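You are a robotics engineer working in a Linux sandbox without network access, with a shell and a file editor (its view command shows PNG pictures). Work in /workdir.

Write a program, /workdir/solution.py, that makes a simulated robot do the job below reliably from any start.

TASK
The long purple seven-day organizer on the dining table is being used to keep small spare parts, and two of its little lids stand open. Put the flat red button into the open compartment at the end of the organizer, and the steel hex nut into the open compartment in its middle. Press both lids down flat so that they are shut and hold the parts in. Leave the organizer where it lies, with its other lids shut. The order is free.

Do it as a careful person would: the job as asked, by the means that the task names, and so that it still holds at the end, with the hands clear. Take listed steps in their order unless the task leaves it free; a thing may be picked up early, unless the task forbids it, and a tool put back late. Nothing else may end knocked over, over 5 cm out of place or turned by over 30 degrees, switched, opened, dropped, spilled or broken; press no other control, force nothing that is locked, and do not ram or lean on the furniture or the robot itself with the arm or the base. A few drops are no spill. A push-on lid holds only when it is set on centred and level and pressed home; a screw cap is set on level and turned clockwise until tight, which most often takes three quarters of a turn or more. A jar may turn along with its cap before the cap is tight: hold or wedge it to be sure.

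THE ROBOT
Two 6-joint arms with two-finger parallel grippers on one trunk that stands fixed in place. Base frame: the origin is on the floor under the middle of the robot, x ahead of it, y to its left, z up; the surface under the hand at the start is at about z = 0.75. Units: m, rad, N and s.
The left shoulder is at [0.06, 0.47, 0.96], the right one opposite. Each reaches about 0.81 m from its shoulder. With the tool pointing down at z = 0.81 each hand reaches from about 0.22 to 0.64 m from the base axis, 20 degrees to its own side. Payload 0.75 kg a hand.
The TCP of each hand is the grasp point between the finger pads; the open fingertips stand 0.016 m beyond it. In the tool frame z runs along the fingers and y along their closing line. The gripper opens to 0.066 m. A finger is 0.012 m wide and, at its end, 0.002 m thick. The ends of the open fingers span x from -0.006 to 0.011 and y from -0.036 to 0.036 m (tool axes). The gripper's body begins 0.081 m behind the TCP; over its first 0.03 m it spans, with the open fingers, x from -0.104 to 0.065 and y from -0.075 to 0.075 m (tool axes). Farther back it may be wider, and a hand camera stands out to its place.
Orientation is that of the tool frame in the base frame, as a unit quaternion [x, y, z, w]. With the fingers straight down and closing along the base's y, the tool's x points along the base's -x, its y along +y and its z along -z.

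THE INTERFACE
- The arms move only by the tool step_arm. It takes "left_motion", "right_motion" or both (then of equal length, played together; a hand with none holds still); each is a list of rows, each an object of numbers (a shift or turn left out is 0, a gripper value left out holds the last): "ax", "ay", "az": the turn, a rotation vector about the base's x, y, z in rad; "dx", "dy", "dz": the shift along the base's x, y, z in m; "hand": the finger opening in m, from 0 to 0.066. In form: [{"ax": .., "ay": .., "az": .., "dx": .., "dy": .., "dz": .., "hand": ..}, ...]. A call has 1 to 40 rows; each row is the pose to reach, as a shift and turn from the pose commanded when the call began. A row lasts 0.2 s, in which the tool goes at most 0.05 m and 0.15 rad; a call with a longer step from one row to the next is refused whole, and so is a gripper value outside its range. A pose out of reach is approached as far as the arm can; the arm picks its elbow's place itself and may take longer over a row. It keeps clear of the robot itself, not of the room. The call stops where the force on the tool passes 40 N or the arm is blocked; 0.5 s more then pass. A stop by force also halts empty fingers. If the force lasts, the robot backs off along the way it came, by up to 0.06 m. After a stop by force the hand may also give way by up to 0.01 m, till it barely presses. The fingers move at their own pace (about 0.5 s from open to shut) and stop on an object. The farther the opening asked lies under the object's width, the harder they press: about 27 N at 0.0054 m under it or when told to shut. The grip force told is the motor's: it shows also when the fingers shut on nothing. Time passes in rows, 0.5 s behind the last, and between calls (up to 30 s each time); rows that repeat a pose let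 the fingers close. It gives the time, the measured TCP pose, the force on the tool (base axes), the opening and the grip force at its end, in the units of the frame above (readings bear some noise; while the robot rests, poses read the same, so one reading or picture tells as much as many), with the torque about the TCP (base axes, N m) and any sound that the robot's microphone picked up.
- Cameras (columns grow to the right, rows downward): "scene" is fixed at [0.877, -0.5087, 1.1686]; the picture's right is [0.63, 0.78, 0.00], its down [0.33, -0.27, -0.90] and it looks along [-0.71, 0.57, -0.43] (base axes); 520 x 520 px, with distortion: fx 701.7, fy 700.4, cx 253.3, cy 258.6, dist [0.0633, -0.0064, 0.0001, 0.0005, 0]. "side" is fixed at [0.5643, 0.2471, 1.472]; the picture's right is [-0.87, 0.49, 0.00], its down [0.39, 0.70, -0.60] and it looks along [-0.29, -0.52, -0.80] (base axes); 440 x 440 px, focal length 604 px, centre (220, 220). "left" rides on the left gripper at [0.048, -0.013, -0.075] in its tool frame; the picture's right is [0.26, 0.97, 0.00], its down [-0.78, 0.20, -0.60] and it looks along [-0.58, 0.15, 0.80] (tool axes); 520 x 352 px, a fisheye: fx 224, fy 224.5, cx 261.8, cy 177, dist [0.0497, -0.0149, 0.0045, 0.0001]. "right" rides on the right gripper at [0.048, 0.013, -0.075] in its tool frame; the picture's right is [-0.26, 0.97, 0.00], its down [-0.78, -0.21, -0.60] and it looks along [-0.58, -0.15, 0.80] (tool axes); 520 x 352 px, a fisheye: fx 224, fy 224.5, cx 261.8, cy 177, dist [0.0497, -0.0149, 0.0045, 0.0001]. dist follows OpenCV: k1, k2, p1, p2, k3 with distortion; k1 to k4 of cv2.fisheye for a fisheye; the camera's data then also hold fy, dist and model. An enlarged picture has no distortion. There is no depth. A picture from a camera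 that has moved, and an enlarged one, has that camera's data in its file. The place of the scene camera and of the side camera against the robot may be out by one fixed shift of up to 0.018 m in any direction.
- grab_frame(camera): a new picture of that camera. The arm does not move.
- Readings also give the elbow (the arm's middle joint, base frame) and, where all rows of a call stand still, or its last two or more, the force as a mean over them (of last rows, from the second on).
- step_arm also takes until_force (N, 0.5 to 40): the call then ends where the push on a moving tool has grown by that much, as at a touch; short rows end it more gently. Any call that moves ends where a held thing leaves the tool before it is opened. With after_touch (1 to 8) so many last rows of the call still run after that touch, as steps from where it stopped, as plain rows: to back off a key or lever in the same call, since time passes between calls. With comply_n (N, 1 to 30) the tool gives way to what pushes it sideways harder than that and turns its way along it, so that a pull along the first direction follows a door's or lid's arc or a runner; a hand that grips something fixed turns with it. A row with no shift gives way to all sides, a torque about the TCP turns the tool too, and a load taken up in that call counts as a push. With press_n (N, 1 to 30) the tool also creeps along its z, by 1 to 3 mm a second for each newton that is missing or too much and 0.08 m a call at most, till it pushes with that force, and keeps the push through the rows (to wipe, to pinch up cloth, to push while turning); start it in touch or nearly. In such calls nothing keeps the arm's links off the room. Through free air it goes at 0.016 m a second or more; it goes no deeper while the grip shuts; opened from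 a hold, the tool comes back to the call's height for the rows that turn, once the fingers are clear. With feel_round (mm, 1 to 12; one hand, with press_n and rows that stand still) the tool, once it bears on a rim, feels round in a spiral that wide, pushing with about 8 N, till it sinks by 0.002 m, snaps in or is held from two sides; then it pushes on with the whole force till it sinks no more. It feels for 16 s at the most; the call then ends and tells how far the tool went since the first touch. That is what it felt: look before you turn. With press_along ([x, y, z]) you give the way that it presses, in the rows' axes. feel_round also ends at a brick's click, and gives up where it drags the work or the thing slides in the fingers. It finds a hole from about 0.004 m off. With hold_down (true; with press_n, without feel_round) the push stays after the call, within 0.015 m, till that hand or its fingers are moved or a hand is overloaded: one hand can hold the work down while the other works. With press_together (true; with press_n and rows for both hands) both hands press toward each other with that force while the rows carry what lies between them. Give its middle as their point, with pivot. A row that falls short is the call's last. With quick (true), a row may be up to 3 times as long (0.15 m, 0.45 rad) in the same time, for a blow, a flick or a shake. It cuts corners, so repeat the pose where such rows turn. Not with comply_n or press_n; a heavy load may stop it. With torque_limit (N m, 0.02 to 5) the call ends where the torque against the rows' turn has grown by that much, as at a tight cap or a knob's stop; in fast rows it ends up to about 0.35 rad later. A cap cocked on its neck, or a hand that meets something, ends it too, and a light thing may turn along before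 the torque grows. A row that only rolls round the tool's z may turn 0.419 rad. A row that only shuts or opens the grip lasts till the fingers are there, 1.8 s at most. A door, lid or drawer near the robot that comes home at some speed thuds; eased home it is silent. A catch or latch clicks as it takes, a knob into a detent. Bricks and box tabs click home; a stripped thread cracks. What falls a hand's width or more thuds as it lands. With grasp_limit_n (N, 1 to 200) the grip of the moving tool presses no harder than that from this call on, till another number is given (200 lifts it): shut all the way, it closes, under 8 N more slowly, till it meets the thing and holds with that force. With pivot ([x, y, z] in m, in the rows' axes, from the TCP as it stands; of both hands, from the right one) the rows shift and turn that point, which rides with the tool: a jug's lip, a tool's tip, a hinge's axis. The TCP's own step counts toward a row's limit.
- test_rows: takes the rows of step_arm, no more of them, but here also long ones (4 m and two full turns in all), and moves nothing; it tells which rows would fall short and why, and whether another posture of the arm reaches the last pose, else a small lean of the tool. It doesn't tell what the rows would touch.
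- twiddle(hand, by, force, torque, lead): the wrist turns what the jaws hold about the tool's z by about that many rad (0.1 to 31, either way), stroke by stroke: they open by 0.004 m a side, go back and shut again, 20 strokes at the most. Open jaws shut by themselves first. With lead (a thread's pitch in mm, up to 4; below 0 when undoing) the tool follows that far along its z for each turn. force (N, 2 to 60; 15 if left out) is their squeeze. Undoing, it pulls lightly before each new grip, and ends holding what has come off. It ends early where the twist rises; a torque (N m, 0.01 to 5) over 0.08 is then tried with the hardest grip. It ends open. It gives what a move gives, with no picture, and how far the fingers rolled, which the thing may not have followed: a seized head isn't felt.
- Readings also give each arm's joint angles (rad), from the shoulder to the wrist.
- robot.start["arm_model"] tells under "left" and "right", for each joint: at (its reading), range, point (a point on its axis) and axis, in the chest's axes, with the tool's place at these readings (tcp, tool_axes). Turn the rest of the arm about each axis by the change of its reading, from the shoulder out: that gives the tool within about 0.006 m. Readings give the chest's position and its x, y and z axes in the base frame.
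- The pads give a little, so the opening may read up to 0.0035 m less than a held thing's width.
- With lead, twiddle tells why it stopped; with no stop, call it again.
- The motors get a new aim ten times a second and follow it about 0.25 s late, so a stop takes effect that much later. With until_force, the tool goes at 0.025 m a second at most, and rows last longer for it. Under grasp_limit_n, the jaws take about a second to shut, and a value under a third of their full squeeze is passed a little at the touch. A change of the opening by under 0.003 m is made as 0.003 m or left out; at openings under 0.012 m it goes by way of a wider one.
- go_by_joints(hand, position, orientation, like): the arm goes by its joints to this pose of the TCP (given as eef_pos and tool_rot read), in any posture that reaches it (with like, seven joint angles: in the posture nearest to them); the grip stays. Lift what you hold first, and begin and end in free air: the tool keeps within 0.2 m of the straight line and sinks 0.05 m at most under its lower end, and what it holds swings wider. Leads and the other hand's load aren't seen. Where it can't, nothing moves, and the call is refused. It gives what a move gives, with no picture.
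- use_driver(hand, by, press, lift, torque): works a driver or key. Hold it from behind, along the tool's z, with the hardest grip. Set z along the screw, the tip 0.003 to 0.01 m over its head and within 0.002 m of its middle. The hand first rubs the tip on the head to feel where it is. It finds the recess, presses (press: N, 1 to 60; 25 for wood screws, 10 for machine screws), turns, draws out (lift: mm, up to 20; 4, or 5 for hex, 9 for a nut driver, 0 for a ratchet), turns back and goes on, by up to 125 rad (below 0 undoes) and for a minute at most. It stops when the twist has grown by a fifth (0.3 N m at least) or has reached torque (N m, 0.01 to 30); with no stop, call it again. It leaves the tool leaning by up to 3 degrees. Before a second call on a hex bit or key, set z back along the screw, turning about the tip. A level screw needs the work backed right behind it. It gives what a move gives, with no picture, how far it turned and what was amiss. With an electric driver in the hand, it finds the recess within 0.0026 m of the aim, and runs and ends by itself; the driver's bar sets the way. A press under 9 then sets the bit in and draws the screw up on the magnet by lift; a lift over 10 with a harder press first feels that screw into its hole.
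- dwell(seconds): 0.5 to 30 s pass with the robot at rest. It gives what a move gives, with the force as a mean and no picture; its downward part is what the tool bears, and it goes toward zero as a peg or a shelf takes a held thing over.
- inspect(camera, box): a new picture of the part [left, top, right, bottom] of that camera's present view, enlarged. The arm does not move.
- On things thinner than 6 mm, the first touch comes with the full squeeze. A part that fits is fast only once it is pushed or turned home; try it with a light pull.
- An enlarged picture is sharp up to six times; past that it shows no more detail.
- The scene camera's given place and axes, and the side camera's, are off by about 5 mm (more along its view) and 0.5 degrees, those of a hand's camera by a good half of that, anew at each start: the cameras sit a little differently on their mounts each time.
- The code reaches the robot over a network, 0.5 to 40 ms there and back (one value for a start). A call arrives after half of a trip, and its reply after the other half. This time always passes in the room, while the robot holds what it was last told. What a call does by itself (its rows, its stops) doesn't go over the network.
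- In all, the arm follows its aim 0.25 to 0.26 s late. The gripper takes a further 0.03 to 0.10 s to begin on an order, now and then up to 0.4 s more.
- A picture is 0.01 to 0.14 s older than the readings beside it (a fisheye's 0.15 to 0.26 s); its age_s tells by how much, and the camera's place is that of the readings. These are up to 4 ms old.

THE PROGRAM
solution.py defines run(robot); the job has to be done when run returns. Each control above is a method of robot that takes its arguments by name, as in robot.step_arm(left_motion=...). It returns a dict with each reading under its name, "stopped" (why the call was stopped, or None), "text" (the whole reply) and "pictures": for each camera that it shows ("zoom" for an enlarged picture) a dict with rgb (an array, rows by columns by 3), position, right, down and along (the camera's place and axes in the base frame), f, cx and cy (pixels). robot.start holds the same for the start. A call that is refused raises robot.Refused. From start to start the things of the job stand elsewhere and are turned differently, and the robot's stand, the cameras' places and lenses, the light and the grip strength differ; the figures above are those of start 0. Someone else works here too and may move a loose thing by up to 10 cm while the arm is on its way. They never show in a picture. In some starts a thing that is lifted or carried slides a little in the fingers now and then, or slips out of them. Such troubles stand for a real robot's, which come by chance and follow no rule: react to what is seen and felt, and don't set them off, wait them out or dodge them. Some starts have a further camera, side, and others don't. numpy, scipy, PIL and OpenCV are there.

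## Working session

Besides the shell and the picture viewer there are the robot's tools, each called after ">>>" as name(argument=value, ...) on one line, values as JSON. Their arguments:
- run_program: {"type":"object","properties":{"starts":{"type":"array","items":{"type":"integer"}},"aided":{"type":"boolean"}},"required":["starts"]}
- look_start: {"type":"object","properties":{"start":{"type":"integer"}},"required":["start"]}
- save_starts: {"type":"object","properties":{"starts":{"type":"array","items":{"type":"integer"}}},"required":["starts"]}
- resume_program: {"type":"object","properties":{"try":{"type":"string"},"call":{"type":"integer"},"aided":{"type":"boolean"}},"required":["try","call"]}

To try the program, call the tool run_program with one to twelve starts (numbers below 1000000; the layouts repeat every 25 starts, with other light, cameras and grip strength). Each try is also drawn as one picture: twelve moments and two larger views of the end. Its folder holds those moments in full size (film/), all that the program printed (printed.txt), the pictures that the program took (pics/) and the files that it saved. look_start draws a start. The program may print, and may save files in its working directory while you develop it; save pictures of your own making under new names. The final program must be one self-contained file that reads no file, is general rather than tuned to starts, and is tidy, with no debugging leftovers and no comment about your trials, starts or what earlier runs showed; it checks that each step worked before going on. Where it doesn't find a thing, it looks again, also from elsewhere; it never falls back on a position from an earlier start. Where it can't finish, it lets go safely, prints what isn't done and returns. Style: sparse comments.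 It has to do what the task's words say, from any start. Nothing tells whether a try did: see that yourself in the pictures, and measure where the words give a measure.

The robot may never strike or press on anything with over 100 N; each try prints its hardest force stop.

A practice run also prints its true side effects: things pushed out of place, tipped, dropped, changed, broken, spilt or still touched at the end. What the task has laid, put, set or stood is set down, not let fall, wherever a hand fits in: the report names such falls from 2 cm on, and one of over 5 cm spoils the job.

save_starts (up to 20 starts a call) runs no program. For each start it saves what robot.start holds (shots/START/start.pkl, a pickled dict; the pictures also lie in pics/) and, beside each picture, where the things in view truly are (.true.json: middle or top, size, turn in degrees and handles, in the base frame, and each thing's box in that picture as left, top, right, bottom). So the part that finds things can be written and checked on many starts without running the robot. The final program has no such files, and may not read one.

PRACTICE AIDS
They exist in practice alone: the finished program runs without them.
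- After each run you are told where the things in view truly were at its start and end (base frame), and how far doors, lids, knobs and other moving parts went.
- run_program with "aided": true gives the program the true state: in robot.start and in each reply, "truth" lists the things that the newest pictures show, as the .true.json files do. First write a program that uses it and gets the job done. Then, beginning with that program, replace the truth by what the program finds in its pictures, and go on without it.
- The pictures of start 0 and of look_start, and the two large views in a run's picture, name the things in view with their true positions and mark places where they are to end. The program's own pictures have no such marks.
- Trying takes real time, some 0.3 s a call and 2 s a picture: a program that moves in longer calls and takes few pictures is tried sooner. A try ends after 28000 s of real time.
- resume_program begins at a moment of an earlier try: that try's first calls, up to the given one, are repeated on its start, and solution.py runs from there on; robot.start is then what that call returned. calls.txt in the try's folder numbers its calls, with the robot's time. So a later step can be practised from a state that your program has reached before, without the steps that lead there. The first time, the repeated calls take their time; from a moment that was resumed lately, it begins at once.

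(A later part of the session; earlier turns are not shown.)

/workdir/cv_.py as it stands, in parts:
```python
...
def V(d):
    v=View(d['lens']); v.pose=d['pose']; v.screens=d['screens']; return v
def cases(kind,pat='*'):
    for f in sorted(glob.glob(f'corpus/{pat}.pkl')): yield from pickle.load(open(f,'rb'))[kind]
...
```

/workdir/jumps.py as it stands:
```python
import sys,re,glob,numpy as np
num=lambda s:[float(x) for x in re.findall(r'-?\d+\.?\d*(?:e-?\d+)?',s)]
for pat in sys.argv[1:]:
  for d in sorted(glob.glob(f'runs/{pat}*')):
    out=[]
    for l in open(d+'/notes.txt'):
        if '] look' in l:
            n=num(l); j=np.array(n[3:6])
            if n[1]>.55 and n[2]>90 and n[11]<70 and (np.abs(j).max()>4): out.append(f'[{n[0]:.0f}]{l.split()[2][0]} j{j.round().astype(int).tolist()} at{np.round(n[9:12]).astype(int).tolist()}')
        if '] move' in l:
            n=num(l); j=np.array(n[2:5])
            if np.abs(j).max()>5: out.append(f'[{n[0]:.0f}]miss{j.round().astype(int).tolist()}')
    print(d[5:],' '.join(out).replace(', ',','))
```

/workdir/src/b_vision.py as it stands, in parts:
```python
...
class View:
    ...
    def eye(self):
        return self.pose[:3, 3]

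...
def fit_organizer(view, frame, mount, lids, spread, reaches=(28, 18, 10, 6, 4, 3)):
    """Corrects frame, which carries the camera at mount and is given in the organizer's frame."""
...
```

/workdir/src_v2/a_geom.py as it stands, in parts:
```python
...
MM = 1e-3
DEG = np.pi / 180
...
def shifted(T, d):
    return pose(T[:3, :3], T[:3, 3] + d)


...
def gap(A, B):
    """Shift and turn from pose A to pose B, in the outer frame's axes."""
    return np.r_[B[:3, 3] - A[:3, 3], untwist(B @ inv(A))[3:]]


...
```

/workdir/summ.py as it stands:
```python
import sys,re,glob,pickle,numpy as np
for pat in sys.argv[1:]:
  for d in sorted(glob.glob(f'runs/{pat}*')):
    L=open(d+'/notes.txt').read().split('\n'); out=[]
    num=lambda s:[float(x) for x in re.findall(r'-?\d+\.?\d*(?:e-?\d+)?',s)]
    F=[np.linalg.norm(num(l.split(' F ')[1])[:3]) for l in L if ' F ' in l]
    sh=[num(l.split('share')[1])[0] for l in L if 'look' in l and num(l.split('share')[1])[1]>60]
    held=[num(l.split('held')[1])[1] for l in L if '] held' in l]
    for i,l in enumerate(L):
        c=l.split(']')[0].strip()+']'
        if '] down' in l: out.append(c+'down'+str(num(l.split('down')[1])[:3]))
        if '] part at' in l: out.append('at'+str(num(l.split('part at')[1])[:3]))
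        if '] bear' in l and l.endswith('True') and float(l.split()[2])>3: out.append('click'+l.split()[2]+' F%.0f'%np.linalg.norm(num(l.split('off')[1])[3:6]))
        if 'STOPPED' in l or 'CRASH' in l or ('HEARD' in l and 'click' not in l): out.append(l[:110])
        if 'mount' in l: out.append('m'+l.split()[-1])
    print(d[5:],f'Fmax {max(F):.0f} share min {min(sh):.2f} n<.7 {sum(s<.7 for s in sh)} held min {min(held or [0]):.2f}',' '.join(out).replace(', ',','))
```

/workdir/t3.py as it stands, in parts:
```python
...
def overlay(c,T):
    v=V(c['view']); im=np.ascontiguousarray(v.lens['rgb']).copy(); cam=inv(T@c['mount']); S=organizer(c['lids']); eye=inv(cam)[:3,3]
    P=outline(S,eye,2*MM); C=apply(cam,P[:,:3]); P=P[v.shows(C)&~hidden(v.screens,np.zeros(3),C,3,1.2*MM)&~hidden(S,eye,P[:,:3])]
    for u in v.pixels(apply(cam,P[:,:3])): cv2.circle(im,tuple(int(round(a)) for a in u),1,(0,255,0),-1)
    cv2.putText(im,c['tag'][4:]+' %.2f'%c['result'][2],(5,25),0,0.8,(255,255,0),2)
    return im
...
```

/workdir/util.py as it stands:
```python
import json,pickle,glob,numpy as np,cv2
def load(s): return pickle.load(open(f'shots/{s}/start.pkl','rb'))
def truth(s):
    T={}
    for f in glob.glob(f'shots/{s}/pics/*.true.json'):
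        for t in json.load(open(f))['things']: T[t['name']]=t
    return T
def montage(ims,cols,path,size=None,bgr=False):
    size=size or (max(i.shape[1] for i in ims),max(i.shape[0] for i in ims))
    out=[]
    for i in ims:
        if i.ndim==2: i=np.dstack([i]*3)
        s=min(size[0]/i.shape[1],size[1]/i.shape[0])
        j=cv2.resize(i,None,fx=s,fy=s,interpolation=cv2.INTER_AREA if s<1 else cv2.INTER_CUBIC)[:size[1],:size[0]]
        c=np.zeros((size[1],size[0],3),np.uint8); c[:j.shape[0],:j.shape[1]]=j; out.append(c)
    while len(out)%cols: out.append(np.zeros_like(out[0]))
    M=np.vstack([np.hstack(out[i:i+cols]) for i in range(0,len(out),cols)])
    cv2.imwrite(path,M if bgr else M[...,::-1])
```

```bash
cd /workdir && python3 summ.py 009 && python3 jumps.py 009 && grep -nE "look|find|held|part at" runs/009_start6/notes.txt | cut -d: -f2- | cut -c1-130 | sed -n '18,60p'
```

```text
009_start10 Fmax 37 share min 0.64 n<.7 2 held min 0.91 m0.989 m0.986 [20]down[0.2,-0.6,0.9] at[3.3,-1.5,16.6] click12 F23 [79]down[0.2,-0.3,-1.0] at[5.7,2.2,14.8] click8 F16
009_start11 Fmax 34 share min 0.59 n<.7 2 held min 0.98 m1.0 m0.977 [18]down[-1.1,-0.9,1.4] at[4.4,-1.5,18.0] click16 F35 [86]down[-0.3,1.6,-0.5] at[1.4,0.3,7.6] click4 F11
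009_start12 Fmax 34 share min 0.69 n<.7 1 held min 0.91 m1.0 [18]down[-0.1,-1.7,-0.6] at[0.8,-0.6,13.3] click4 F21 [71]down[-0.5,0.5,-0.8] at[0.4,-1.0,9.9] click8 F12
009_start5 Fmax 37 share min 0.65 n<.7 2 held min 0.90 m1.0 m1.0 [18]down[0.0,0.2,0.3] at[2.3,-1.6,16.7] click16 F24 [79]down[0.7,2.0,-0.9] at[0.4,-1.3,11.1] click16 F16
009_start6 Fmax 36 share min 0.72 n<.7 0 held min 0.95 m0.989 m0.995 [48]down[-0.1,-0.7,0.3] at[2.8,-0.1,15.4] click12 F13 [123]down[0.7,0.1,-0.2] at[2.6,1.2,11.8] click24 F24
009_start7 Fmax 35 share min 0.35 n<.7 4 held min 0.84 m0.977 [16]down[0.9,-0.4,0.2] at[1.9,0.3,13.9] click24 F35 m1.0 [84]down[-0.5,0.7,-0.0] [116]down[-0.3,-0.0,-0.6] [157]down[-0.4,0.2,-0.6] at[5.9,-2.0,18.7] click24 F39
009_start8 Fmax 33 share min 0.70 n<.7 0 held min 0.64 m0.984 m1.0 [20]down[-0.4,0.1,0.1] at[2.4,-0.3,9.0] click4 F29 [78]down[0.3,-0.9,0.1] at[1.9,-1.6,10.0] click4 F18
009_start9 Fmax 34 share min 0.69 n<.7 1 held min 0.81 m0.982 [31]down[0.6,0.0,-0.1] at[3.2,-0.7,17.6] click12 F24 [87]down[0.5,0.1,-0.8] at[1.0,-0.7,9.5] click16 F21
009_start10 [22]miss[2,-3,5]
009_start11 [10]l j[2,4,-6] at[-63,79,51] [23]l j[-5,-1,-1] at[-72,105,26] [48]miss[4,-2,13] [91]r j[-7,3,1] at[-74,2,26]
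009_start12 [49]miss[4,2,10]
009_start5 [10]l j[-3,-2,6] at[-38,178,57] [52]miss[3,-2,14]
009_start6 [128]r j[-6,3,0] at[-74,2,26]
009_start7 [8]l j[4,2,-1] at[-67,54,55] [47]miss[2,-1,7] [91]miss[1,2,6] [162]l j[10,5,1] at[-55,3,30] [187]miss[3,-2,12]
009_start8 [70]r j[2,-8,0] at[-54,-84,54] [83]r j[-2,6,0] at[-70,8,29]
009_start9 
[18] find red button 0.109 0.186 8 [122.8 143.3 -0.9]
[19] find red button 0.0435 0.125 8 [-27.1 99.5 27.1]
[23] look left share 0.923 60 jump [-1.4 -3. -0. ] [1.5 -0.1 -2.4] tip [-131.8 203.9 170.3]
[24] find red button 0.278 0.594 38 [-115.2 118.1 2.4]
[25] find red button 0.117 0.172 11 [81.3 183.3 0.3]
[25] find red button 0.084 0.219 14 [86.4 170.9 0.1]
[26] find red button 0.107 0.25 16 [87.7 170.6 -0.1]
[26] find red button 0.099 0.172 11 [79.8 176.1 0.2]
[28] look left share 0.881 414 jump [2.3 -4.8 -2. ] [2.1 0.6 -1.9] tip [-37.9 200.5 168.5]
[29] find red button 0.126 0.281 18 [82.8 179.2 0.6]
[30] find red button 0.102 0.141 9 [87.5 162.9 -0.7]
[30] find red button 0.0928 0.109 7 [82. 168.6 0.2]
[30] find red button 0.0578 0.156 10 [106.7 152.4 0.9]
[31] find red button 0.101 0.172 11 [106.3 201.6 -0.1]
[31] find red button 0.0731 0.203 13 [110.3 188.3 -0.2]
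[32] find red button 0.0491 0.203 13 [-32.7 -4.2 28. ]
[35] look right share 0.806 337 jump [4.7 -0.3 0.8] [-1.4 0.1 0.9] tip [-125.2 -73.2 172.4]
[36] find red button 0.368 0.766 49 [-117.5 118. 2. ]
[39] look left share 0.968 298 jump [-2.7 -1.5 0.2] [-0. -1. -1.] tip [-119.9 118.3 51.9]
[40] find red button 0.446 1.0 64 [-116.4 119.6 2.2]
[42] look left share 0.973 145 jump [0. -0.8 -1.1] [0. 0.1 -0. ] tip [-115.8 117.8 20.1]
[43] find red button 0.43 1.0 64 [-115.7 119.1 1.1]
[48] find red button 0.399 1.0 64 [-115.2 119.2 0.5]
[51] held 0.0202 1.0 (0, 0, 0) [0.4 0.1 0.1] [-1.6 0.5 -57.3]
[53] look left share 0.716 260 jump [-3.5 -1.4 -0.9] [0. -0.7 0.2] tip [-68.5 104.9 26.6]
[54] held 0.0202 1.0 (0, 0, 0) [0.4 0.1 0. ] [-2. 0.3 -57.3]
[56] look left share 0.718 333 jump [-0. 0.8 1.1] [0.3 -0. -0.1] tip [-53.9 108.6 39.8]
[58] look left share 0.92 300 jump [-0.5 -0.3 -0.5] [0.4 -0.5 0.6] tip [3. 108.4 38.3]
[59] held 0.0202 0.952 (0, 0, 0) [1.2 -0. -1.2] [0.1 1. -57.3]
[63] look left share 0.909 290 jump [0.2 0.2 -0.1] [0. -0.5 0.2] tip [5.2 107.3 34.1]
[64] held 0.0202 0.955 (0, 0, 0) [1.3 -0.1 -1.6] [-0. 1.4 -57.3]
[68] look left share 0.906 290 jump [-0.5 0.2 0.2] [0. -0.1 0.1] tip [2.8 106.7 23.5]
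[69] held 0.0202 0.978 (0, 0, 0) [1.2 -0.2 -2. ] [-1. 2. -57.3]
[71] look left share 0.806 245 jump [0. 0.7 0.2] [0.1 0.1 -0.1] tip [3.2 107.1 14.3]
[72] held 0.0202 0.955 (0, 0, 0) [0.8 -0.1 -1.5] [-2.3 1.5 -57.2]
[72] part at [2.8 -0.1 15.4] miss [-1.1 0.7 -0.7]
[75] look left share 0.941 367 jump [1.1 -0.9 -1. ] [-0.1 0. -0.2] tip [5.7 106.6 47.3]
[75] find red button 0.129 0.667 34 [3.7 107.1 5.2]
[77] look left share 0.854 391 jump [-3.4 -0.5 -1.4] [-0.5 0.3 1.6] tip [1.2 109.1 96.5]
[77] find red button 0.47 0.625 40 [2. 105.1 4.2]
[79] look left share 0.932 641 jump [3.2 -0.5 0.1] [-0.1 0.5 0.5] tip [-56.8 106.7 172.4]
[80] find red button 0.571 1.0 64 [3.5 105.3 0.7]
[82] look left share 0.934 635 jump [2.6 -0. 1. ] [-0. 0.9 0.1] tip [-58.8 104.7 170.7]
```

```bash
cd /workdir && grep -E "look|find|held|part at|costs|seat|step|bear" runs/009_start7/notes.txt | cut -c1-135 | sed -n '30,100p'
```

```text
[44] look left share 0.967 116 jump [1.7 3.4 -0.3] [0. -0.5 0.8] tip [70.7 109.9 95.9]
[46] look left share 0.942 131 jump [0.6 0.4 0.4] [0.1 -0.2 0.3] tip [67.7 106.6 67.5]
[48] look left share 0.341 56 jump [-0.9 0.6 -3.1] [0.6 0.5 -0.2] tip [-10.1 106.1 46.2]
[49] look left share 0.77 245 jump [-1.8 -3.6 0.3] [0. 0.8 -0.2] tip [-11. 102. 49.6]
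[51] look left share 0.814 96 jump [-1.1 -0.2 -0.9] [-0.9 -0.9 0.7] tip [-14.9 108.1 33.1]
[53] bear 4 dq [-0.1 3. 1.8 -0. -1.8 0. ] lag [6.2 -0.6 -0.6 -0.2 -1.5 4.1] off [-0.5 0.4 -2.3] [15.9, -11.8, 7.9] [0.1, 0.48, 0.07] Fa
[54] bear 8 dq [-0.2 2.4 3.6 -0.1 -3.7 0. ] lag [6.3 9.3 1.2 0.8 0.4 4.1] off [-0.5 0.4 -2.5] [14.5, -9.1, 12.7] [0.11, 0.57, 0.08] Fal
[55] bear 12 dq [-0.3 2.1 5. -0.1 -5.1 -0. ] lag [6.4 19. 3.4 1.7 1.9 4.1] off [-0.4 0.5 -2.7] [-18.5, 13.5, 13.1] [-0.4, -0.19, 0.0] F
[56] bear 16 dq [-0.5 1.8 6.9 0.5 -7. 2. ] lag [6.6 28.7 5.1 2.1 3.8 2.1] off [-0.5 0.5 -3.1] [19.8, -13.7, 20.1] [0.1, 0.62, 0.11] Fal
[57] bear 20 dq [-0.6 1.9 7. 0.5 -6.9 0. ] lag [6.7 38. 8.6 3. 3.8 4.1] off [-0.5 0.6 -3.2] [-1.7, 3.3, 21.8] [-0.45, 0.16, 0.05] False
[58] bear 24 dq [-0.4 2.2 13.5 -0.2 -14.7 2. ] lag [6.5 47. 5.6 4.7 11.6 2.1] off [-0.7 0.7 -5.3] [19.0, -12.8, 26.2] [-0.18, 0.76, 0.1
[59] look left share 0.821 119 jump [0. -0.4 1.3] [0.5 -0. 0.1] tip [-13.6 105.1 27.5]
[61] look left share 0.875 239 jump [1.9 -0.2 -0.2] [-0.3 0.3 -1. ] tip [-11. 103. 78.4]
[63] look left share 0.918 814 jump [2.3 4.5 -0.2] [1.1 1.2 -0.6] tip [-58.7 -24.7 172.7]
[64] find hex nut 0.0939 0.0 0 [11. 34.1 0. ]
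[65] find hex nut 0.0807 0.0 0 [9.1 109.9 0. ]
[66] find hex nut 0.244 0.0 0 [9.9 125.9 0. ]
[67] find hex nut 0.156 0.278 20 [-5.8 28.5 27.2]
[68] find hex nut 0.288 0.292 21 [-6.2 109.4 26.7]
[68] find hex nut 0.228 0.278 20 [-5.9 95.4 26.4]
[69] find hex nut 0.0647 0.528 38 [4.3 8.9 28.8]
[71] look left share 0.763 435 jump [-2.2 -0.6 4.4] [0.5 1.3 -0.6] tip [-132.9 -31.2 174.8]
[72] find hex nut 0.722 1.0 72 [-80.4 -197. 2.1]
[72] costs hex nut [inf inf]
[76] look right share 0.0 0 jump [0. 0. 0.] [0. 0. 0.] tip [-79.4 -198.1 53.2]
[77] find hex nut 0.658 1.0 72 [-83.6 -199.2 4.2]
[79] look right share 0.0 0 jump [0. 0. 0.] [-0. 0. -0.] tip [-84.2 -198.1 22.7]
[80] find hex nut 0.648 1.0 72 [-83. -199.1 3.6]
[83] bear 3 dq [-0.3 -0.5 1.3 0.9 -2.4 0. ] lag [-1.8 1.8 0.1 -3.3 -0.7 2.6] off [0.1 0.1 -0.1] [10.8, 9.2, 13.2] [-0.17, 0.59, 0.11] F
[84] find hex nut 0.698 1.0 72 [-82.3 -199.2 3.7]
[87] held 0.0183 1.0 (0, 0, 0) [-0.2 0. -0.2] [-0.5 0. -57.3]
[89] look right share 0.64 48 jump [1.3 0. -1.6] [1.3 -0.6 -0.7] tip [-140.3 -81.8 15.2]
[92] bear 3 dq [-0. -0.2 0.5 -0. -1.4 -0. ] lag [1.6 -0.3 0.5 -2.3 -1.6 -3.6] off [0.1 0.1 -0. ] [4.7, 4.9, 12.4] [-0.33, 0.53, -0.04] 
[96] look right share 0.934 693 jump [6.5 1.2 -2.7] [0.6 0.9 -4.7] tip [-54.2 -79.4 166. ]
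[97] find hex nut 0.224 0.0 0 [10. 52.6 0. ]
[97] find hex nut 0.0927 0.0 0 [10.3 38.4 0. ]
[98] find hex nut 0.077 0.0 0 [9.9 38.1 0. ]
[99] find hex nut 0.066 0.0 0 [8.9 114. 0. ]
[100] find hex nut 0.0603 0.278 20 [-5.5 -78.3 28.2]
[101] find hex nut 0.2 0.25 18 [-5.3 23.6 27.9]
[101] find hex nut 0.182 0.208 15 [-6.1 37.3 26.3]
[102] find hex nut 0.243 0.25 18 [-5.3 -45.8 27.5]
[104] look right share 0.788 364 jump [3.9 0.6 3.3] [-0.3 0.6 0.2] tip [-126. -80.5 172.6]
[105] find hex nut 0.85 1.0 72 [-134.5 -76.6 4.1]
[105] costs hex nut [59.3 inf]
[108] look left share 0.667 44 jump [0.6 -0. 2.5] [-0.2 -0. 0.3] tip [-132.2 -78.1 55.9]
[109] find hex nut 0.786 1.0 72 [-141.5 -76.8 1.8]
[111] look left share 0.0 0 jump [0. 0. 0.] [-0. -0. 0.] tip [-140.7 -78.3 19.4]
[112] find hex nut 0.892 1.0 72 [-143. -76.4 -0.1]
[115] bear 3 dq [-0.1 -0.6 1.1 -0.1 -0.5 -0. ] lag [2.1 3.2 -0.6 -0.7 4.3 1. ] off [-0. 0.1 -0. ] [6.3, -9.3, 8.5] [0.02, 0.24, -0.03] 
[116] find hex nut 0.96 1.0 72 [-143.1 -76.5 0.1]
[119] held 0.0183 1.0 (0, 0, 0) [3.1 -0.2 -0.2] [-19.1 0. -54. ]
[119] seat [4.5 -4.4 17.1] [11.3 -30.1 -47.4]
[121] look left share 0.348 108 jump [1.7 0.9 4.6] [-0.7 -0.8 2.4] tip [-63. -3.7 33.7]
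[124] look left share 0.547 81 jump [-7.9 -4.2 -1.4] [-1.7 0.6 1. ] tip [-88.4 -3.8 15.2]
[127] bear 3 dq [-0.1 -0.1 0.1 -0. 0.1 0. ] lag [-1.8 2.8 0. 1.9 2.5 -4.7] off [0. 0.1 -0. ] [-1.1, 0.8, 7.3] [-0.23, -0.22, 0.04] True
[133] look left share 0.968 732 jump [2.7 9. 2.1] [-0.3 1. 0.2] tip [-57.1 0.4 170.9]
[134] find hex nut 0.914 1.0 72 [-72.1 -3.2 1.6]
[134] costs hex nut [51.6 inf]
[136] look left share 0.951 388 jump [-1.3 -0.7 2.2] [0.2 -0.6 1.7] tip [-72.1 -6.1 54.3]
[137] find hex nut 0.807 1.0 72 [-72.9 -2.2 1.8]
[139] look left share 0.922 282 jump [-0.1 -0.1 -0.1] [0.2 -0.1 0.4] tip [-71.4 -4.6 21.2]
[145] look left share 0.969 722 jump [1.7 1.1 -0.9] [-0.3 0.7 -1.7] tip [-58.9 0.1 165.5]
[146] find hex nut 0.935 1.0 72 [-105. 69.3 3.1]
[146] costs hex nut [44.3 inf]
[148] look left share 0.945 396 jump [-3.5 -2.3 0. ] [0.4 -0.8 2.5] tip [-108.2 65.9 54.9]
[149] find hex nut 0.867 1.0 72 [-105. 70.6 2.2]
[151] look left share 0.919 114 jump [-1.1 0.6 0.6] [0.1 -0.2 0.3] tip [-105.2 70.2 21.8]
[152] find hex nut 0.794 1.0 72 [-105.2 71.1 1.8]
[156] bear 3 dq [-0.1 -0.2 0.3 -0.1 -0.5 -0. ] lag [-2.4 1.3 2.7 4.6 -8.1 0.6] off [0.1 0. 0. ] [6.6, -7.4, 11.6] [0.3, 0.64, 0.07] Tru
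[157] find hex nut 0.903 1.0 72 [-105. 71. 1.7]
```

```bash
cd /workdir && export OMP_NUM_THREADS=1 OPENBLAS_NUM_THREADS=1; cat t3.py cv_.py; (python3 corpus.py 009_start1 009_start5 & python3 corpus.py 009_start[6-9] & wait); ls corpus
```

```text
from cv_ import *
import sys
def overlay(c,T):
    v=V(c['view']); im=np.ascontiguousarray(v.lens['rgb']).copy(); cam=inv(T@c['mount']); S=organizer(c['lids']); eye=inv(cam)[:3,3]
    P=outline(S,eye,2*MM); C=apply(cam,P[:,:3]); P=P[v.shows(C)&~hidden(v.screens,np.zeros(3),C,3,1.2*MM)&~hidden(S,eye,P[:,:3])]
    for u in v.pixels(apply(cam,P[:,:3])): cv2.circle(im,tuple(int(round(a)) for a in u),1,(0,255,0),-1)
    cv2.putText(im,c['tag'][4:]+' %.2f'%c['result'][2],(5,25),0,0.8,(255,255,0),2)
    return im
if __name__=='__main__':
    C=[c for c in cases('look',sys.argv[1]) if c['result'][3]>40]; C.sort(key=lambda c:c['result'][2])
    print(np.percentile([c['result'][2] for c in C],[0,2,5,10,50]).round(2).tolist(),len(C))
    montage([overlay(c,c['result'][0]) for c in C[:6]],3,'m.png',(480,480))
import glob,pickle
from solution import *
from util import montage
def V(d):
    v=View(d['lens']); v.pose=d['pose']; v.screens=d['screens']; return v
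def cases(kind,pat='*'):
    for f in sorted(glob.glob(f'corpus/{pat}.pkl')): yield from pickle.load(open(f,'rb'))[kind]
PARTS={'red button':Part('red button',21.2*MM,4*MM),'hex nut':Part('hex nut',19*MM,10*MM,10*MM)}
def crop(v,part,place,size=300):
    uv=v.pixels(apply(inv(v.pose)@place,part.edges(apply(inv(place),v.eye))[:,:3])); c=uv.mean(0); h=np.abs(uv-c).max()*1.4; s=size/2/h
    im=cv2.warpAffine(np.asarray(v.lens['rgb']),np.array([[s,0,size/2-s*c[0]],[0,s,size/2-s*c[1]]]),(size,size))
    for u in (uv-c)*s+size/2: cv2.circle(im,tuple(int(round(a)) for a in u),1,(0,255,0),-1)
    return im
007_start0.pkl
007_start7.pkl
008_start14.pkl
008_start2.pkl
008_start3.pkl
008_start4.pkl
009_start10.pkl
009_start11.pkl
009_start12.pkl
009_start5.pkl
009_start6.pkl
009_start7.pkl
009_start8.pkl
009_start9.pkl
```

```bash
cd /workdir && export OMP_NUM_THREADS=1 OPENBLAS_NUM_THREADS=1; cat > t5.py <<'EOF'
from t3 import *
tags=sys.argv[1:]
C={c['tag']:c for t in {t.split(':')[0] for t in tags} for c in cases('look',t)}
ims=[]
for t in tags:
    c=C[t]; im=overlay(c,c['result'][0]); ims.append(im)
montage(ims,2,'m.png',(640,520))
EOF
python3 t5.py 009_start7:121 009_start7:124 009_start7:48 009_start7:162
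```

```text
(no output)
```

View /workdir/m.png

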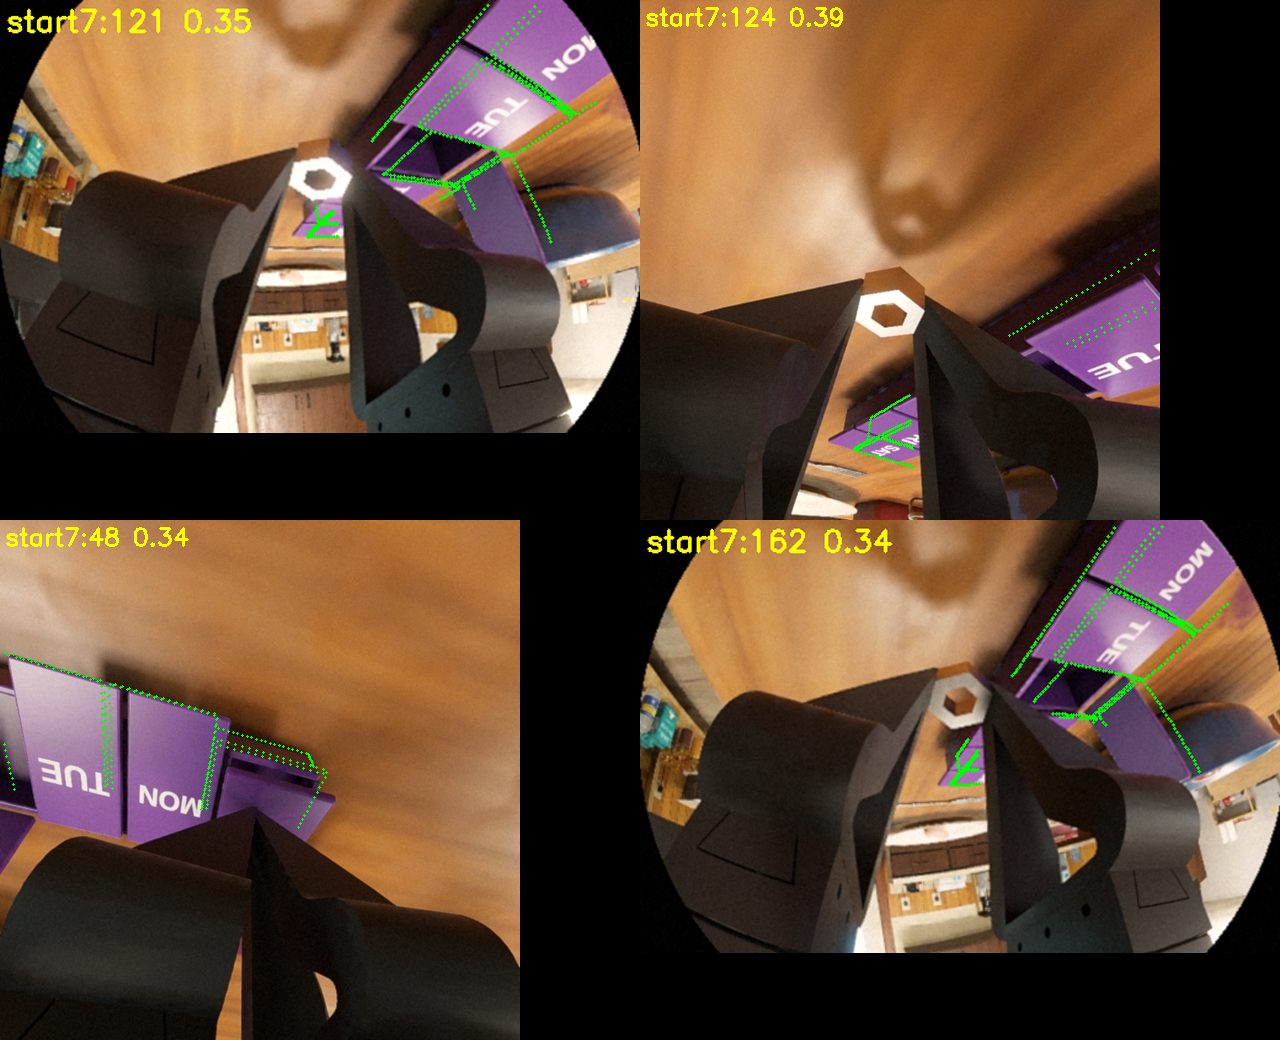

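```bash
cd /workdir && export OMP_NUM_THREADS=1 OPENBLAS_NUM_THREADS=1; cat > t6.py <<'EOF'
from cv_ import *
import time,itertools
np.set_printoptions(precision=1,suppress=True,linewidth=200)
C=[c for c in cases('look') if c['result'][2]<.8 and c['result'][3]>30 and not np.allclose(c['frame'],np.eye(4))]
print(len(C))
for c in C:
    v=V(c['view']); t0=time.time(); g=c['frame']
    a=max(c['result'],fit_organizer(v,g,c['mount'],c['lids'],c['spread']),key=lambda f:f[2])
    if a[2]>=.8: continue
    fits=[fit_organizer(v,shifted(g,np.array([x,y,0])*MM),c['mount'],c['lids'],c['spread'],(18,12,8,6,4,3)) for x,y in itertools.product((-9,0,9),repeat=2)]
    b=max(fits,key=lambda f:f[2])
    print(c['tag'][4:],'%.2f %d'%a[2:],gap(g,a[0])[:3]/MM,'->','%.2f %d'%b[2:],gap(g,b[0])[:3]/MM,gap(g,b[0])[3:]/DEG,' '.join('%.0f'%(f[2]*100) for f in fits),'%.1fs'%(time.time()-t0))
EOF
python3 t6.py
```

```text
101
start0:59 0.69 109 [ 0.1 -0.2 -0.9] -> 0.69 109 [ 0.1 -0.2 -0.9] [-0.3 -0.4 -0.1] 19 68 11 29 69 36 1 21 4 0.6s
start0:62 0.76 120 [ 0.   0.1 -0.1] -> 0.77 122 [ 0.   0.1 -0.1] [-0.  -0.1 -0.1] 19 45 7 32 77 35 3 28 5 0.6s
start0:65 0.77 108 [-0.   0.1  0.1] -> 0.77 108 [-0.   0.1  0.1] [0.1 0.5 0. ] 15 29 1 29 77 31 3 21 6 0.6s
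start0:68 0.72 93 [-0.2  0.2  0.5] -> 0.72 93 [-0.2  0.2  0.5] [0.5 0.8 0.1] 18 42 1 30 72 31 3 19 7 0.6s
start0:115 0.76 212 [-0.  -0.1 -0.2] -> 0.80 224 [-0.   0.1  0.3] [-0.3  0.2 -0.2] 4 80 3 26 75 30 25 75 5 0.6s
start0:120 0.75 201 [-0.1 -0.1 -0.1] -> 0.83 219 [ 0.2  0.5 -0.8] [ 0.2  0.4 -0. ] 4 68 12 24 75 30 2 83 5 0.6s
start0:139 0.71 141 [-0.1  0.4 -0.3] -> 0.71 141 [-0.1  0.4 -0.3] [-0.5  0.   0. ] 2 24 2 31 71 35 1 31 4 0.7s
start0:144 0.69 148 [-0.1  0.4  0.2] -> 0.70 150 [-0.1  0.4  0.2] [ 0.2 -0.2  0.3] 4 24 3 33 70 32 1 30 1 0.7s
start7:33 0.68 225 [0.2 0.3 2.7] -> 0.69 227 [0.2 0.4 2.7] [0.6 0.7 1.1] 53 53 68 68 68 69 66 68 68 0.7s
start7:62 0.36 61 [-1.1  0.4 -3.1] -> 0.43 80 [-1.3 -6.8 -2.8] [ 0.2  0.5 -0.3] 29 43 12 43 37 28 7 5 7 0.6s
start7:63 0.77 255 [-1.8 -3.8  0.4] -> 0.77 255 [-1.8 -3.8  0.4] [-0.1  0.8 -0.4] 55 55 39 77 77 32 77 77 15 0.7s
start7:66 0.79 95 [-0.8 -0.3 -1.1] -> 0.79 95 [-0.8 -0.3 -1.1] [-0.9 -0.8  0.7] 3 31 1 31 79 30 1 37 1 0.6s
start7:106 0.77 47 [ 1.6  0.  -1.3] -> 0.93 56 [-5.  -6.8 -0.4] [ 1.4 -1.8 -0. ] 93 73 71 93 75 75 93 81 75 0.6s
start7:142 0.79 173 [-1.6 -1.4  0.1] -> 0.79 173 [-1.6 -1.4  0.1] [-0.8  0.4 -1.1] 48 72 48 55 79 51 26 27 14 0.6s
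start7:162 0.40 35 [-2.4  0.7 -2.4] -> 1.00 79 [-3.6 14.4 -0.7] [-0.7 -1.1 -0.8] 32 41 100 34 40 100 0 0 39 0.5s
start7:167 0.41 37 [-1.7  0.7 -1.6] -> 0.99 84 [-2.6 14.1 -0.3] [-0.7 -0.6 -0.8] 34 41 99 33 41 99 0 0 36 0.5s
start14:22 0.77 212 [-1.8 -0.3 -0.6] -> 0.78 212 [-1.9 -0.3 -0.5] [-0.  -0.2 -0.3] 78 78 78 78 77 78 77 75 77 0.7s
start14:50 0.62 101 [ 2.4  2.  -1.1] -> 0.67 108 [ 2.6  2.  -1.3] [-0.2  0.  -0.7] 12 52 17 26 62 36 32 67 39 0.6s
start2:53 0.77 122 [-0.4  0.4  0.8] -> 0.77 121 [-0.4  0.4  0.8] [ 0.1  2.  -0.2] 2 25 1 40 77 42 1 36 1 0.6s
start2:59 0.80 126 [ 0.8  1.  -0.3] -> 0.80 126 [ 0.8  1.  -0.3] [-0.2 -0.6  0.1] 1 22 19 37 80 50 1 34 18 0.6s
start2:91 0.79 205 [-0.1  0.1 -0.7] -> 0.80 207 [-0.1  0.1 -0.7] [ 0.  -0.2 -0. ] 38 79 27 36 80 34 15 79 5 0.6s
start2:94 0.77 172 [-0.4 -0.2 -0. ] -> 0.77 172 [-0.4 -0.2 -0. ] [-0.  -0.1 -0. ] 6 35 13 30 77 32 4 61 4 0.6s
start2:109 0.79 223 [-0.3 -0.  -0.6] -> 0.79 223 [-0.3 -0.  -0.6] [-0.1 -0.4 -0.1] 2 38 2 34 79 32 1 39 1 0.7s
start3:31 0.77 128 [-0.1 -0.2 -0.6] -> 0.77 127 [-0.1 -0.2 -0.6] [-0.1 -1.   0.3] 5 38 1 29 77 34 3 46 5 0.6s
start3:52 0.74 115 [ 0.7 -0.4 -1.1] -> 0.74 115 [ 0.7 -0.4 -1.1] [-0.4 -0.4  0.4] 17 60 49 31 74 38 3 38 8 0.6s
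start3:56 0.75 97 [-1.3  0.5  1.2] -> 0.75 97 [-1.3  0.5  1.2] [ 0.2 -0.3  0.7] 3 25 1 35 75 32 1 26 0 0.6s
start3:111 0.60 121 [ 0.   0.3 -0.2] -> 0.60 122 [ 0.1  0.3 -0.2] [-0.4  0.6  0.1] 1 22 2 27 60 29 1 30 3 0.7s
start3:119 0.72 149 [-0.5 -0.1  0.3] -> 0.72 149 [-0.5 -0.1  0.3] [-0.2 -0.6  0.2] 3 23 3 37 72 40 1 29 0 0.7s
start4:41 0.80 196 [ 1.6 -1.7  1.5] -> 0.82 202 [ 2.1 -1.3  0.8] [-0.3  1.1 -0.7] 45 46 28 79 80 79 82 82 78 0.7s
start4:52 0.72 128 [-0.2 -0.2 -0.3] -> 0.72 127 [-0.2 -0.2 -0.3] [ 0.1 -0.7  0.1] 17 48 2 30 72 30 3 23 17 0.6s
start4:55 0.73 124 [-0.2  0.3  1.1] -> 0.73 123 [-0.2  0.3  1.1] [0.6 0.1 0.1] 14 72 8 31 73 34 3 24 19 0.6s
start4:67 0.80 144 [ 0.6  0.5 -1.9] -> 0.78 142 [ 0.6  0.6 -1.9] [-0.7 -0.1 -0.4] 23 57 26 37 78 44 9 36 10 0.7s
start4:118 0.79 201 [ 0.  -0.2  0.1] -> 0.78 199 [ 0.  -0.2  0.1] [ 0.  -0.2 -0.1] 34 78 4 26 78 27 3 61 6 0.6s
start4:182 0.79 494 [-4.6 -0.5 -0.9] -> 0.79 494 [-5.9 -0.5 -0.4] [ 0.  -1.7  0.6] 79 79 79 79 79 79 79 79 76 0.7s
start4:206 0.60 430 [-5.4  0.4  3. ] -> 0.61 435 [-9.7  3.8 -1. ] [-0.  -1.7 -0.7] 53 61 61 56 61 57 57 59 60 0.8s
start4:229 0.77 210 [-0.   0.4  0.3] -> 0.73 201 [0.  0.4 0.3] [ 0.  -0.1 -0. ] 3 21 2 35 73 31 3 38 4 0.7s
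start10:25 0.64 281 [-0.1  0.3  2. ] -> 0.64 280 [-0.9  0.8  2.4] [ 0.  -0.4  0.8] 31 64 40 58 64 59 59 62 60 0.7s
start10:28 0.65 300 [-0.3 -0.4 -0.5] -> 0.66 302 [-0.1 -0.5 -0.6] [-0.2  0.5 -0.2] 48 63 61 66 65 62 66 65 62 0.7s
start10:33 0.79 246 [-0.3 -0.   0.2] -> 0.81 250 [-0.2 -0.1  0.1] [ 0.  -0.4 -0. ] 73 73 73 78 79 80 81 80 79 0.7s
start10:38 0.77 241 [0.  0.2 0.1] -> 0.77 243 [0.4 0.5 0.3] [-0.1  0.4 -0.2] 32 76 71 73 77 77 77 77 76 0.7s
start10:41 0.77 238 [-0.4  0.4  0.6] -> 0.76 237 [-0.4  0.4  0.6] [0.2 0.1 0.2] 27 75 75 71 76 76 74 76 67 0.7s
start10:114 0.79 183 [-0.1  0.2  0.1] -> 0.79 183 [-0.1  0.2  0.1] [-0.1 -0.6  0.1] 2 31 3 38 79 37 1 34 1 0.7s
start10:118 0.79 180 [ 0.1  0.5 -0.1] -> 0.80 181 [ 0.1  0.4 -0.1] [-0.1  0.   0.1] 4 16 5 39 80 37 1 32 2 0.7s
start11:23 0.72 257 [-4.9 -1.3 -1.2] -> 0.73 262 [-5.9 -1.4 -0.9] [ 0.7 -0.7  0.1] 72 73 72 71 72 71 71 71 70 0.8s
start11:26 0.59 273 [-0.5  0.7  1. ] -> 0.59 273 [-0.5  0.7  1. ] [ 0.3  0.1 -0.1] 40 52 49 51 59 50 59 59 47 0.8s
start11:28 0.76 235 [ 0.2 -0.4 -1.7] -> 0.77 238 [ 0.3 -0.5 -1.8] [ 0.1 -0.4  0.4] 24 77 74 76 76 76 74 77 77 0.7s
start11:31 0.75 229 [-0.  -0.1 -0.1] -> 0.76 236 [0.4 0.5 0.4] [-0.3  0.4 -0.2] 73 75 74 64 75 74 71 75 76 0.7s
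start11:34 0.74 215 [0.1 0.6 0.2] -> 0.78 229 [0.2 0.9 0.5] [-0.3  0.6 -0.3] 28 73 74 73 74 78 74 78 78 0.7s
start11:37 0.76 218 [ 0.4  0.4 -0.2] -> 0.76 218 [ 0.4  0.4 -0.3] [-0.3  0.7 -0.3] 29 76 70 70 76 55 76 76 54 0.7s
start11:49 0.68 202 [3.4 1.  1.3] -> 0.72 210 [ 3.3  0.5 -0.1] [-0.2 -0.1 -0.6] 19 45 24 35 68 29 72 70 28 0.7s
start11:100 0.80 218 [-0.   0.4 -0.4] -> 0.84 228 [-0.4  0.1  0.3] [-0.3  0.1 -0.3] 35 84 23 32 79 35 30 80 6 0.6s
start11:124 0.76 162 [-0.1  0.3  0.2] -> 0.76 162 [-0.1  0.3  0.2] [-0.   0.1  0.3] 2 21 3 44 76 43 1 28 1 0.7s
start12:35 0.75 116 [-0.2  0.  -0.5] -> 0.75 115 [-0.2  0.  -0.5] [ 0.  -1.4 -0.1] 15 53 1 30 75 31 3 25 5 0.6s
start12:38 0.69 102 [-0.2  0.   0.7] -> 0.68 100 [-0.2  0.   0.7] [ 0.5  0.3 -0.1] 6 18 10 34 68 32 3 18 6 0.6s
start12:55 0.76 128 [-0.  -0.1  0.5] -> 0.76 128 [-0.  -0.1  0.5] [ 0.4 -0.1 -0.3] 5 34 5 48 76 47 1 35 1 0.6s
start12:84 0.78 224 [-0.2 -0.2 -0.2] -> 0.80 230 [-0.2 -0.1 -0.1] [-0.  -0.2 -0. ] 45 80 24 27 78 30 26 78 7 0.6s
start12:87 0.78 224 [-0.  0.  0.] -> 0.80 231 [-0.2  0.1  0.5] [-0.3  0.5 -0.2] 4 80 13 26 78 28 13 78 7 0.6s
start12:102 0.77 199 [ 1.1 -0.2 -0.1] -> 0.77 199 [ 1.1 -0.2 -0.1] [0.1 0.3 0.3] 13 45 9 35 77 37 4 37 6 0.7s
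start12:104 0.79 178 [-0.7  0.3  0.1] -> 0.79 177 [-0.7  0.3  0.1] [-0.4 -0.4  0.2] 2 27 3 36 79 40 1 35 4 0.7s
start5:23 0.69 244 [ 1.5 -2.  -2.1] -> 0.69 244 [ 2.2 -2.2 -2.7] [-0.9 -0.6 -0.7] 65 65 65 68 68 68 69 69 68 0.8s
start5:26 0.71 310 [ 1.  1. -1.] -> 0.71 311 [ 1.1  0.9 -1.2] [-0.3  0.  -0.5] 51 70 70 53 70 62 53 71 63 0.8s
start5:38 0.77 252 [-1.1  1.  -1.4] -> 0.81 264 [-1.   1.2 -1.2] [ 0.   0.5 -0.2] 75 79 79 77 77 78 78 77 81 0.7s
start5:41 0.75 230 [ 1.  -0.8  1.4] -> 0.76 231 [ 1.  -0.8  1.4] [-0.3  0.3 -0.3] 23 70 62 71 76 70 75 76 32 0.7s
start5:53 0.65 153 [1.2 0.2 0.8] -> 0.65 154 [1.6 0.1 0.1] [-0.   0.4 -0.3] 22 51 19 33 65 26 33 65 13 0.6s
start5:120 0.75 175 [ 0.7  0.1 -0.1] -> 0.78 180 [ 0.7  0.1 -0.1] [0.  0.5 0. ] 2 25 4 39 78 41 0 31 2 0.6s
start6:10 0.79 428 [-1.   0.3  1.8] -> 0.85 459 [-3.6  0.1  0.3] [ 0.4 -0.9 -0.2] 85 85 83 79 79 81 79 80 81 0.8s
start6:53 0.72 260 [-3.5 -1.4 -0.9] -> 0.73 265 [-3.3 -1.5 -1.1] [ 0.  -0.7  0.2] 71 72 47 72 72 72 73 72 72 0.7s
start6:56 0.72 333 [-0.   0.8  1.1] -> 0.72 334 [-0.   0.8  1.1] [ 0.3 -0.  -0.1] 48 72 57 56 72 59 70 72 59 0.7s
start6:112 0.74 382 [1.4 0.6 2.7] -> 0.83 427 [-2.7 -0.4  1.5] [ 0.6 -0.8  0.3] 82 83 78 77 74 72 77 74 73 0.8s
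start6:133 0.80 227 [-0.1 -0.5 -1. ] -> 0.81 229 [-0.1 -0.5 -1. ] [-0.3 -0.9 -0.6] 49 81 26 39 80 30 43 79 46 0.6s
start6:138 0.80 218 [0.1 0.  0.2] -> 0.80 218 [0.1 0.  0.2] [-0.1 -0.4 -0.2] 48 79 27 33 80 39 33 79 63 0.6s
start7:21 0.70 256 [ 2.5  2.3 -1.9] -> 0.70 257 [ 2.5  2.2 -1.9] [ 0.3 -0.3  1.3] 33 49 49 30 70 69 48 69 69 0.7s
start7:48 0.34 56 [-0.9  0.6 -3.1] -> 0.57 105 [-0.8 -4.2 -3.9] [-1.7  0.4 -0.6] 24 47 15 57 35 31 7 4 7 0.6s
start7:49 0.77 245 [-1.8 -3.6  0.3] -> 0.77 245 [-1.8 -3.5  0.4] [ 0.1  0.8 -0.2] 56 57 33 76 77 29 77 76 14 0.7s
start7:71 0.76 435 [-2.2 -0.6  4.4] -> 0.83 473 [ 3.8 -3.6  7.4] [1.  3.  0.1] 74 75 75 76 76 79 83 80 80 0.8s
start7:89 0.64 48 [ 1.3  0.  -1.6] -> 0.93 57 [ 7.3 -6.5 -2.6] [ 1.5  0.7 -0.4] 91 58 57 92 64 59 93 69 63 0.6s
start7:104 0.79 364 [3.9 0.6 3.3] -> 0.79 366 [ 5.8 -2.3  3.7] [0.4 1.1 0.7] 75 77 76 79 79 76 79 77 76 0.8s
start7:108 0.67 44 [ 0.6 -0.   2.5] -> 0.91 68 [6.3 6.3 1. ] [-0.6  1.2 -0.4] 64 85 73 66 64 84 72 86 91 0.6s
start7:121 0.35 108 [1.7 0.9 4.6] -> 0.77 242 [13.6  0.9  5. ] [-0.6 -0.4  2.6] 19 26 16 20 23 22 23 22 77 0.7s
start7:124 0.55 81 [-7.9 -4.2 -1.4] -> 0.93 217 [ 7.7 -1.9  2.7] [-0.3  0.6  2.2] 56 55 47 41 39 36 91 93 89 0.7s
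start7:162 0.44 137 [-1.6  4.3 -0.1] -> 0.83 271 [9.8 5.  0.6] [ 0.  -0.3  0.4] 25 42 45 26 43 29 50 83 83 0.7s
start7:167 0.79 168 [-1.4 -1.6  0.7] -> 0.79 168 [-1.4 -1.6  0.7] [-0.8  0.7 -1.1] 41 73 48 55 79 52 27 29 8 0.6s
start7:199 0.63 163 [-1.1 -0.4  0. ] -> 0.63 163 [-1.1 -0.4  0. ] [0.7 1.8 0.4] 34 51 38 37 63 36 4 27 0 0.7s
start8:10 0.74 128 [-2.8  0.1  0.4] -> 0.73 129 [-7.8 -2.   2.2] [ 2.3 -1.6 -2.9] 61 73 24 60 73 27 36 35 17 0.6s
start8:25 0.72 290 [4.  3.8 1.2] -> 0.73 296 [4.  4.  1.4] [ 0.2 -0.7 -2.9] 44 46 48 70 71 73 72 72 71 0.8s
start8:116 0.70 176 [-0.3 -0.3  0.1] -> 0.71 177 [-0.3 -0.3  0.1] [-0.2 -0.4 -0.1] 2 28 4 33 71 34 1 34 1 0.7s
start9:22 0.79 65 [-0.   0.1  1.2] -> 0.90 80 [-2.3 -8.   2. ] [ 1.1 -0.3  1.3] 88 80 81 90 79 77 84 77 71 0.6s
start9:39 0.79 134 [-0.5  0.7 -0.3] -> 0.80 134 [-0.5  0.7 -0.3] [ 0.1 -0.1  0.2] 44 45 35 42 80 79 5 42 61 0.6s
start9:41 0.78 128 [-0.8  0.7 -0.9] -> 0.77 127 [-0.8  0.7 -0.9] [-0.3  0.1  0.1] 17 62 11 30 77 36 3 37 19 0.6s
start9:44 0.80 119 [0.1 0.2 0.1] -> 0.79 117 [0.1 0.2 0.1] [0.  0.1 0.1] 17 60 11 29 79 35 3 40 21 0.6s
start9:49 0.73 105 [ 0.  -0.3  0.4] -> 0.73 105 [ 0.  -0.3  0.4] [0.3 0.3 0.1] 14 33 2 29 73 32 5 37 18 0.6s
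start9:52 0.74 97 [-0.1  0.2  0.8] -> 0.74 97 [-0.1  0.2  0.8] [0.4 0.3 0.1] 12 16 2 27 74 27 5 32 16 0.6s
start9:56 0.70 121 [-0.6 -0.2 -0.8] -> 0.80 145 [-0.9 -0.5 -0.9] [ 0.5 -1.3  0.2] 24 80 20 27 70 41 2 28 27 0.6s
start9:120 0.78 175 [-0.1  0.3  0.1] -> 0.78 174 [-0.1  0.3  0.1] [-0.5 -0.6  0.1] 1 28 4 37 78 39 1 32 4 0.7s
```

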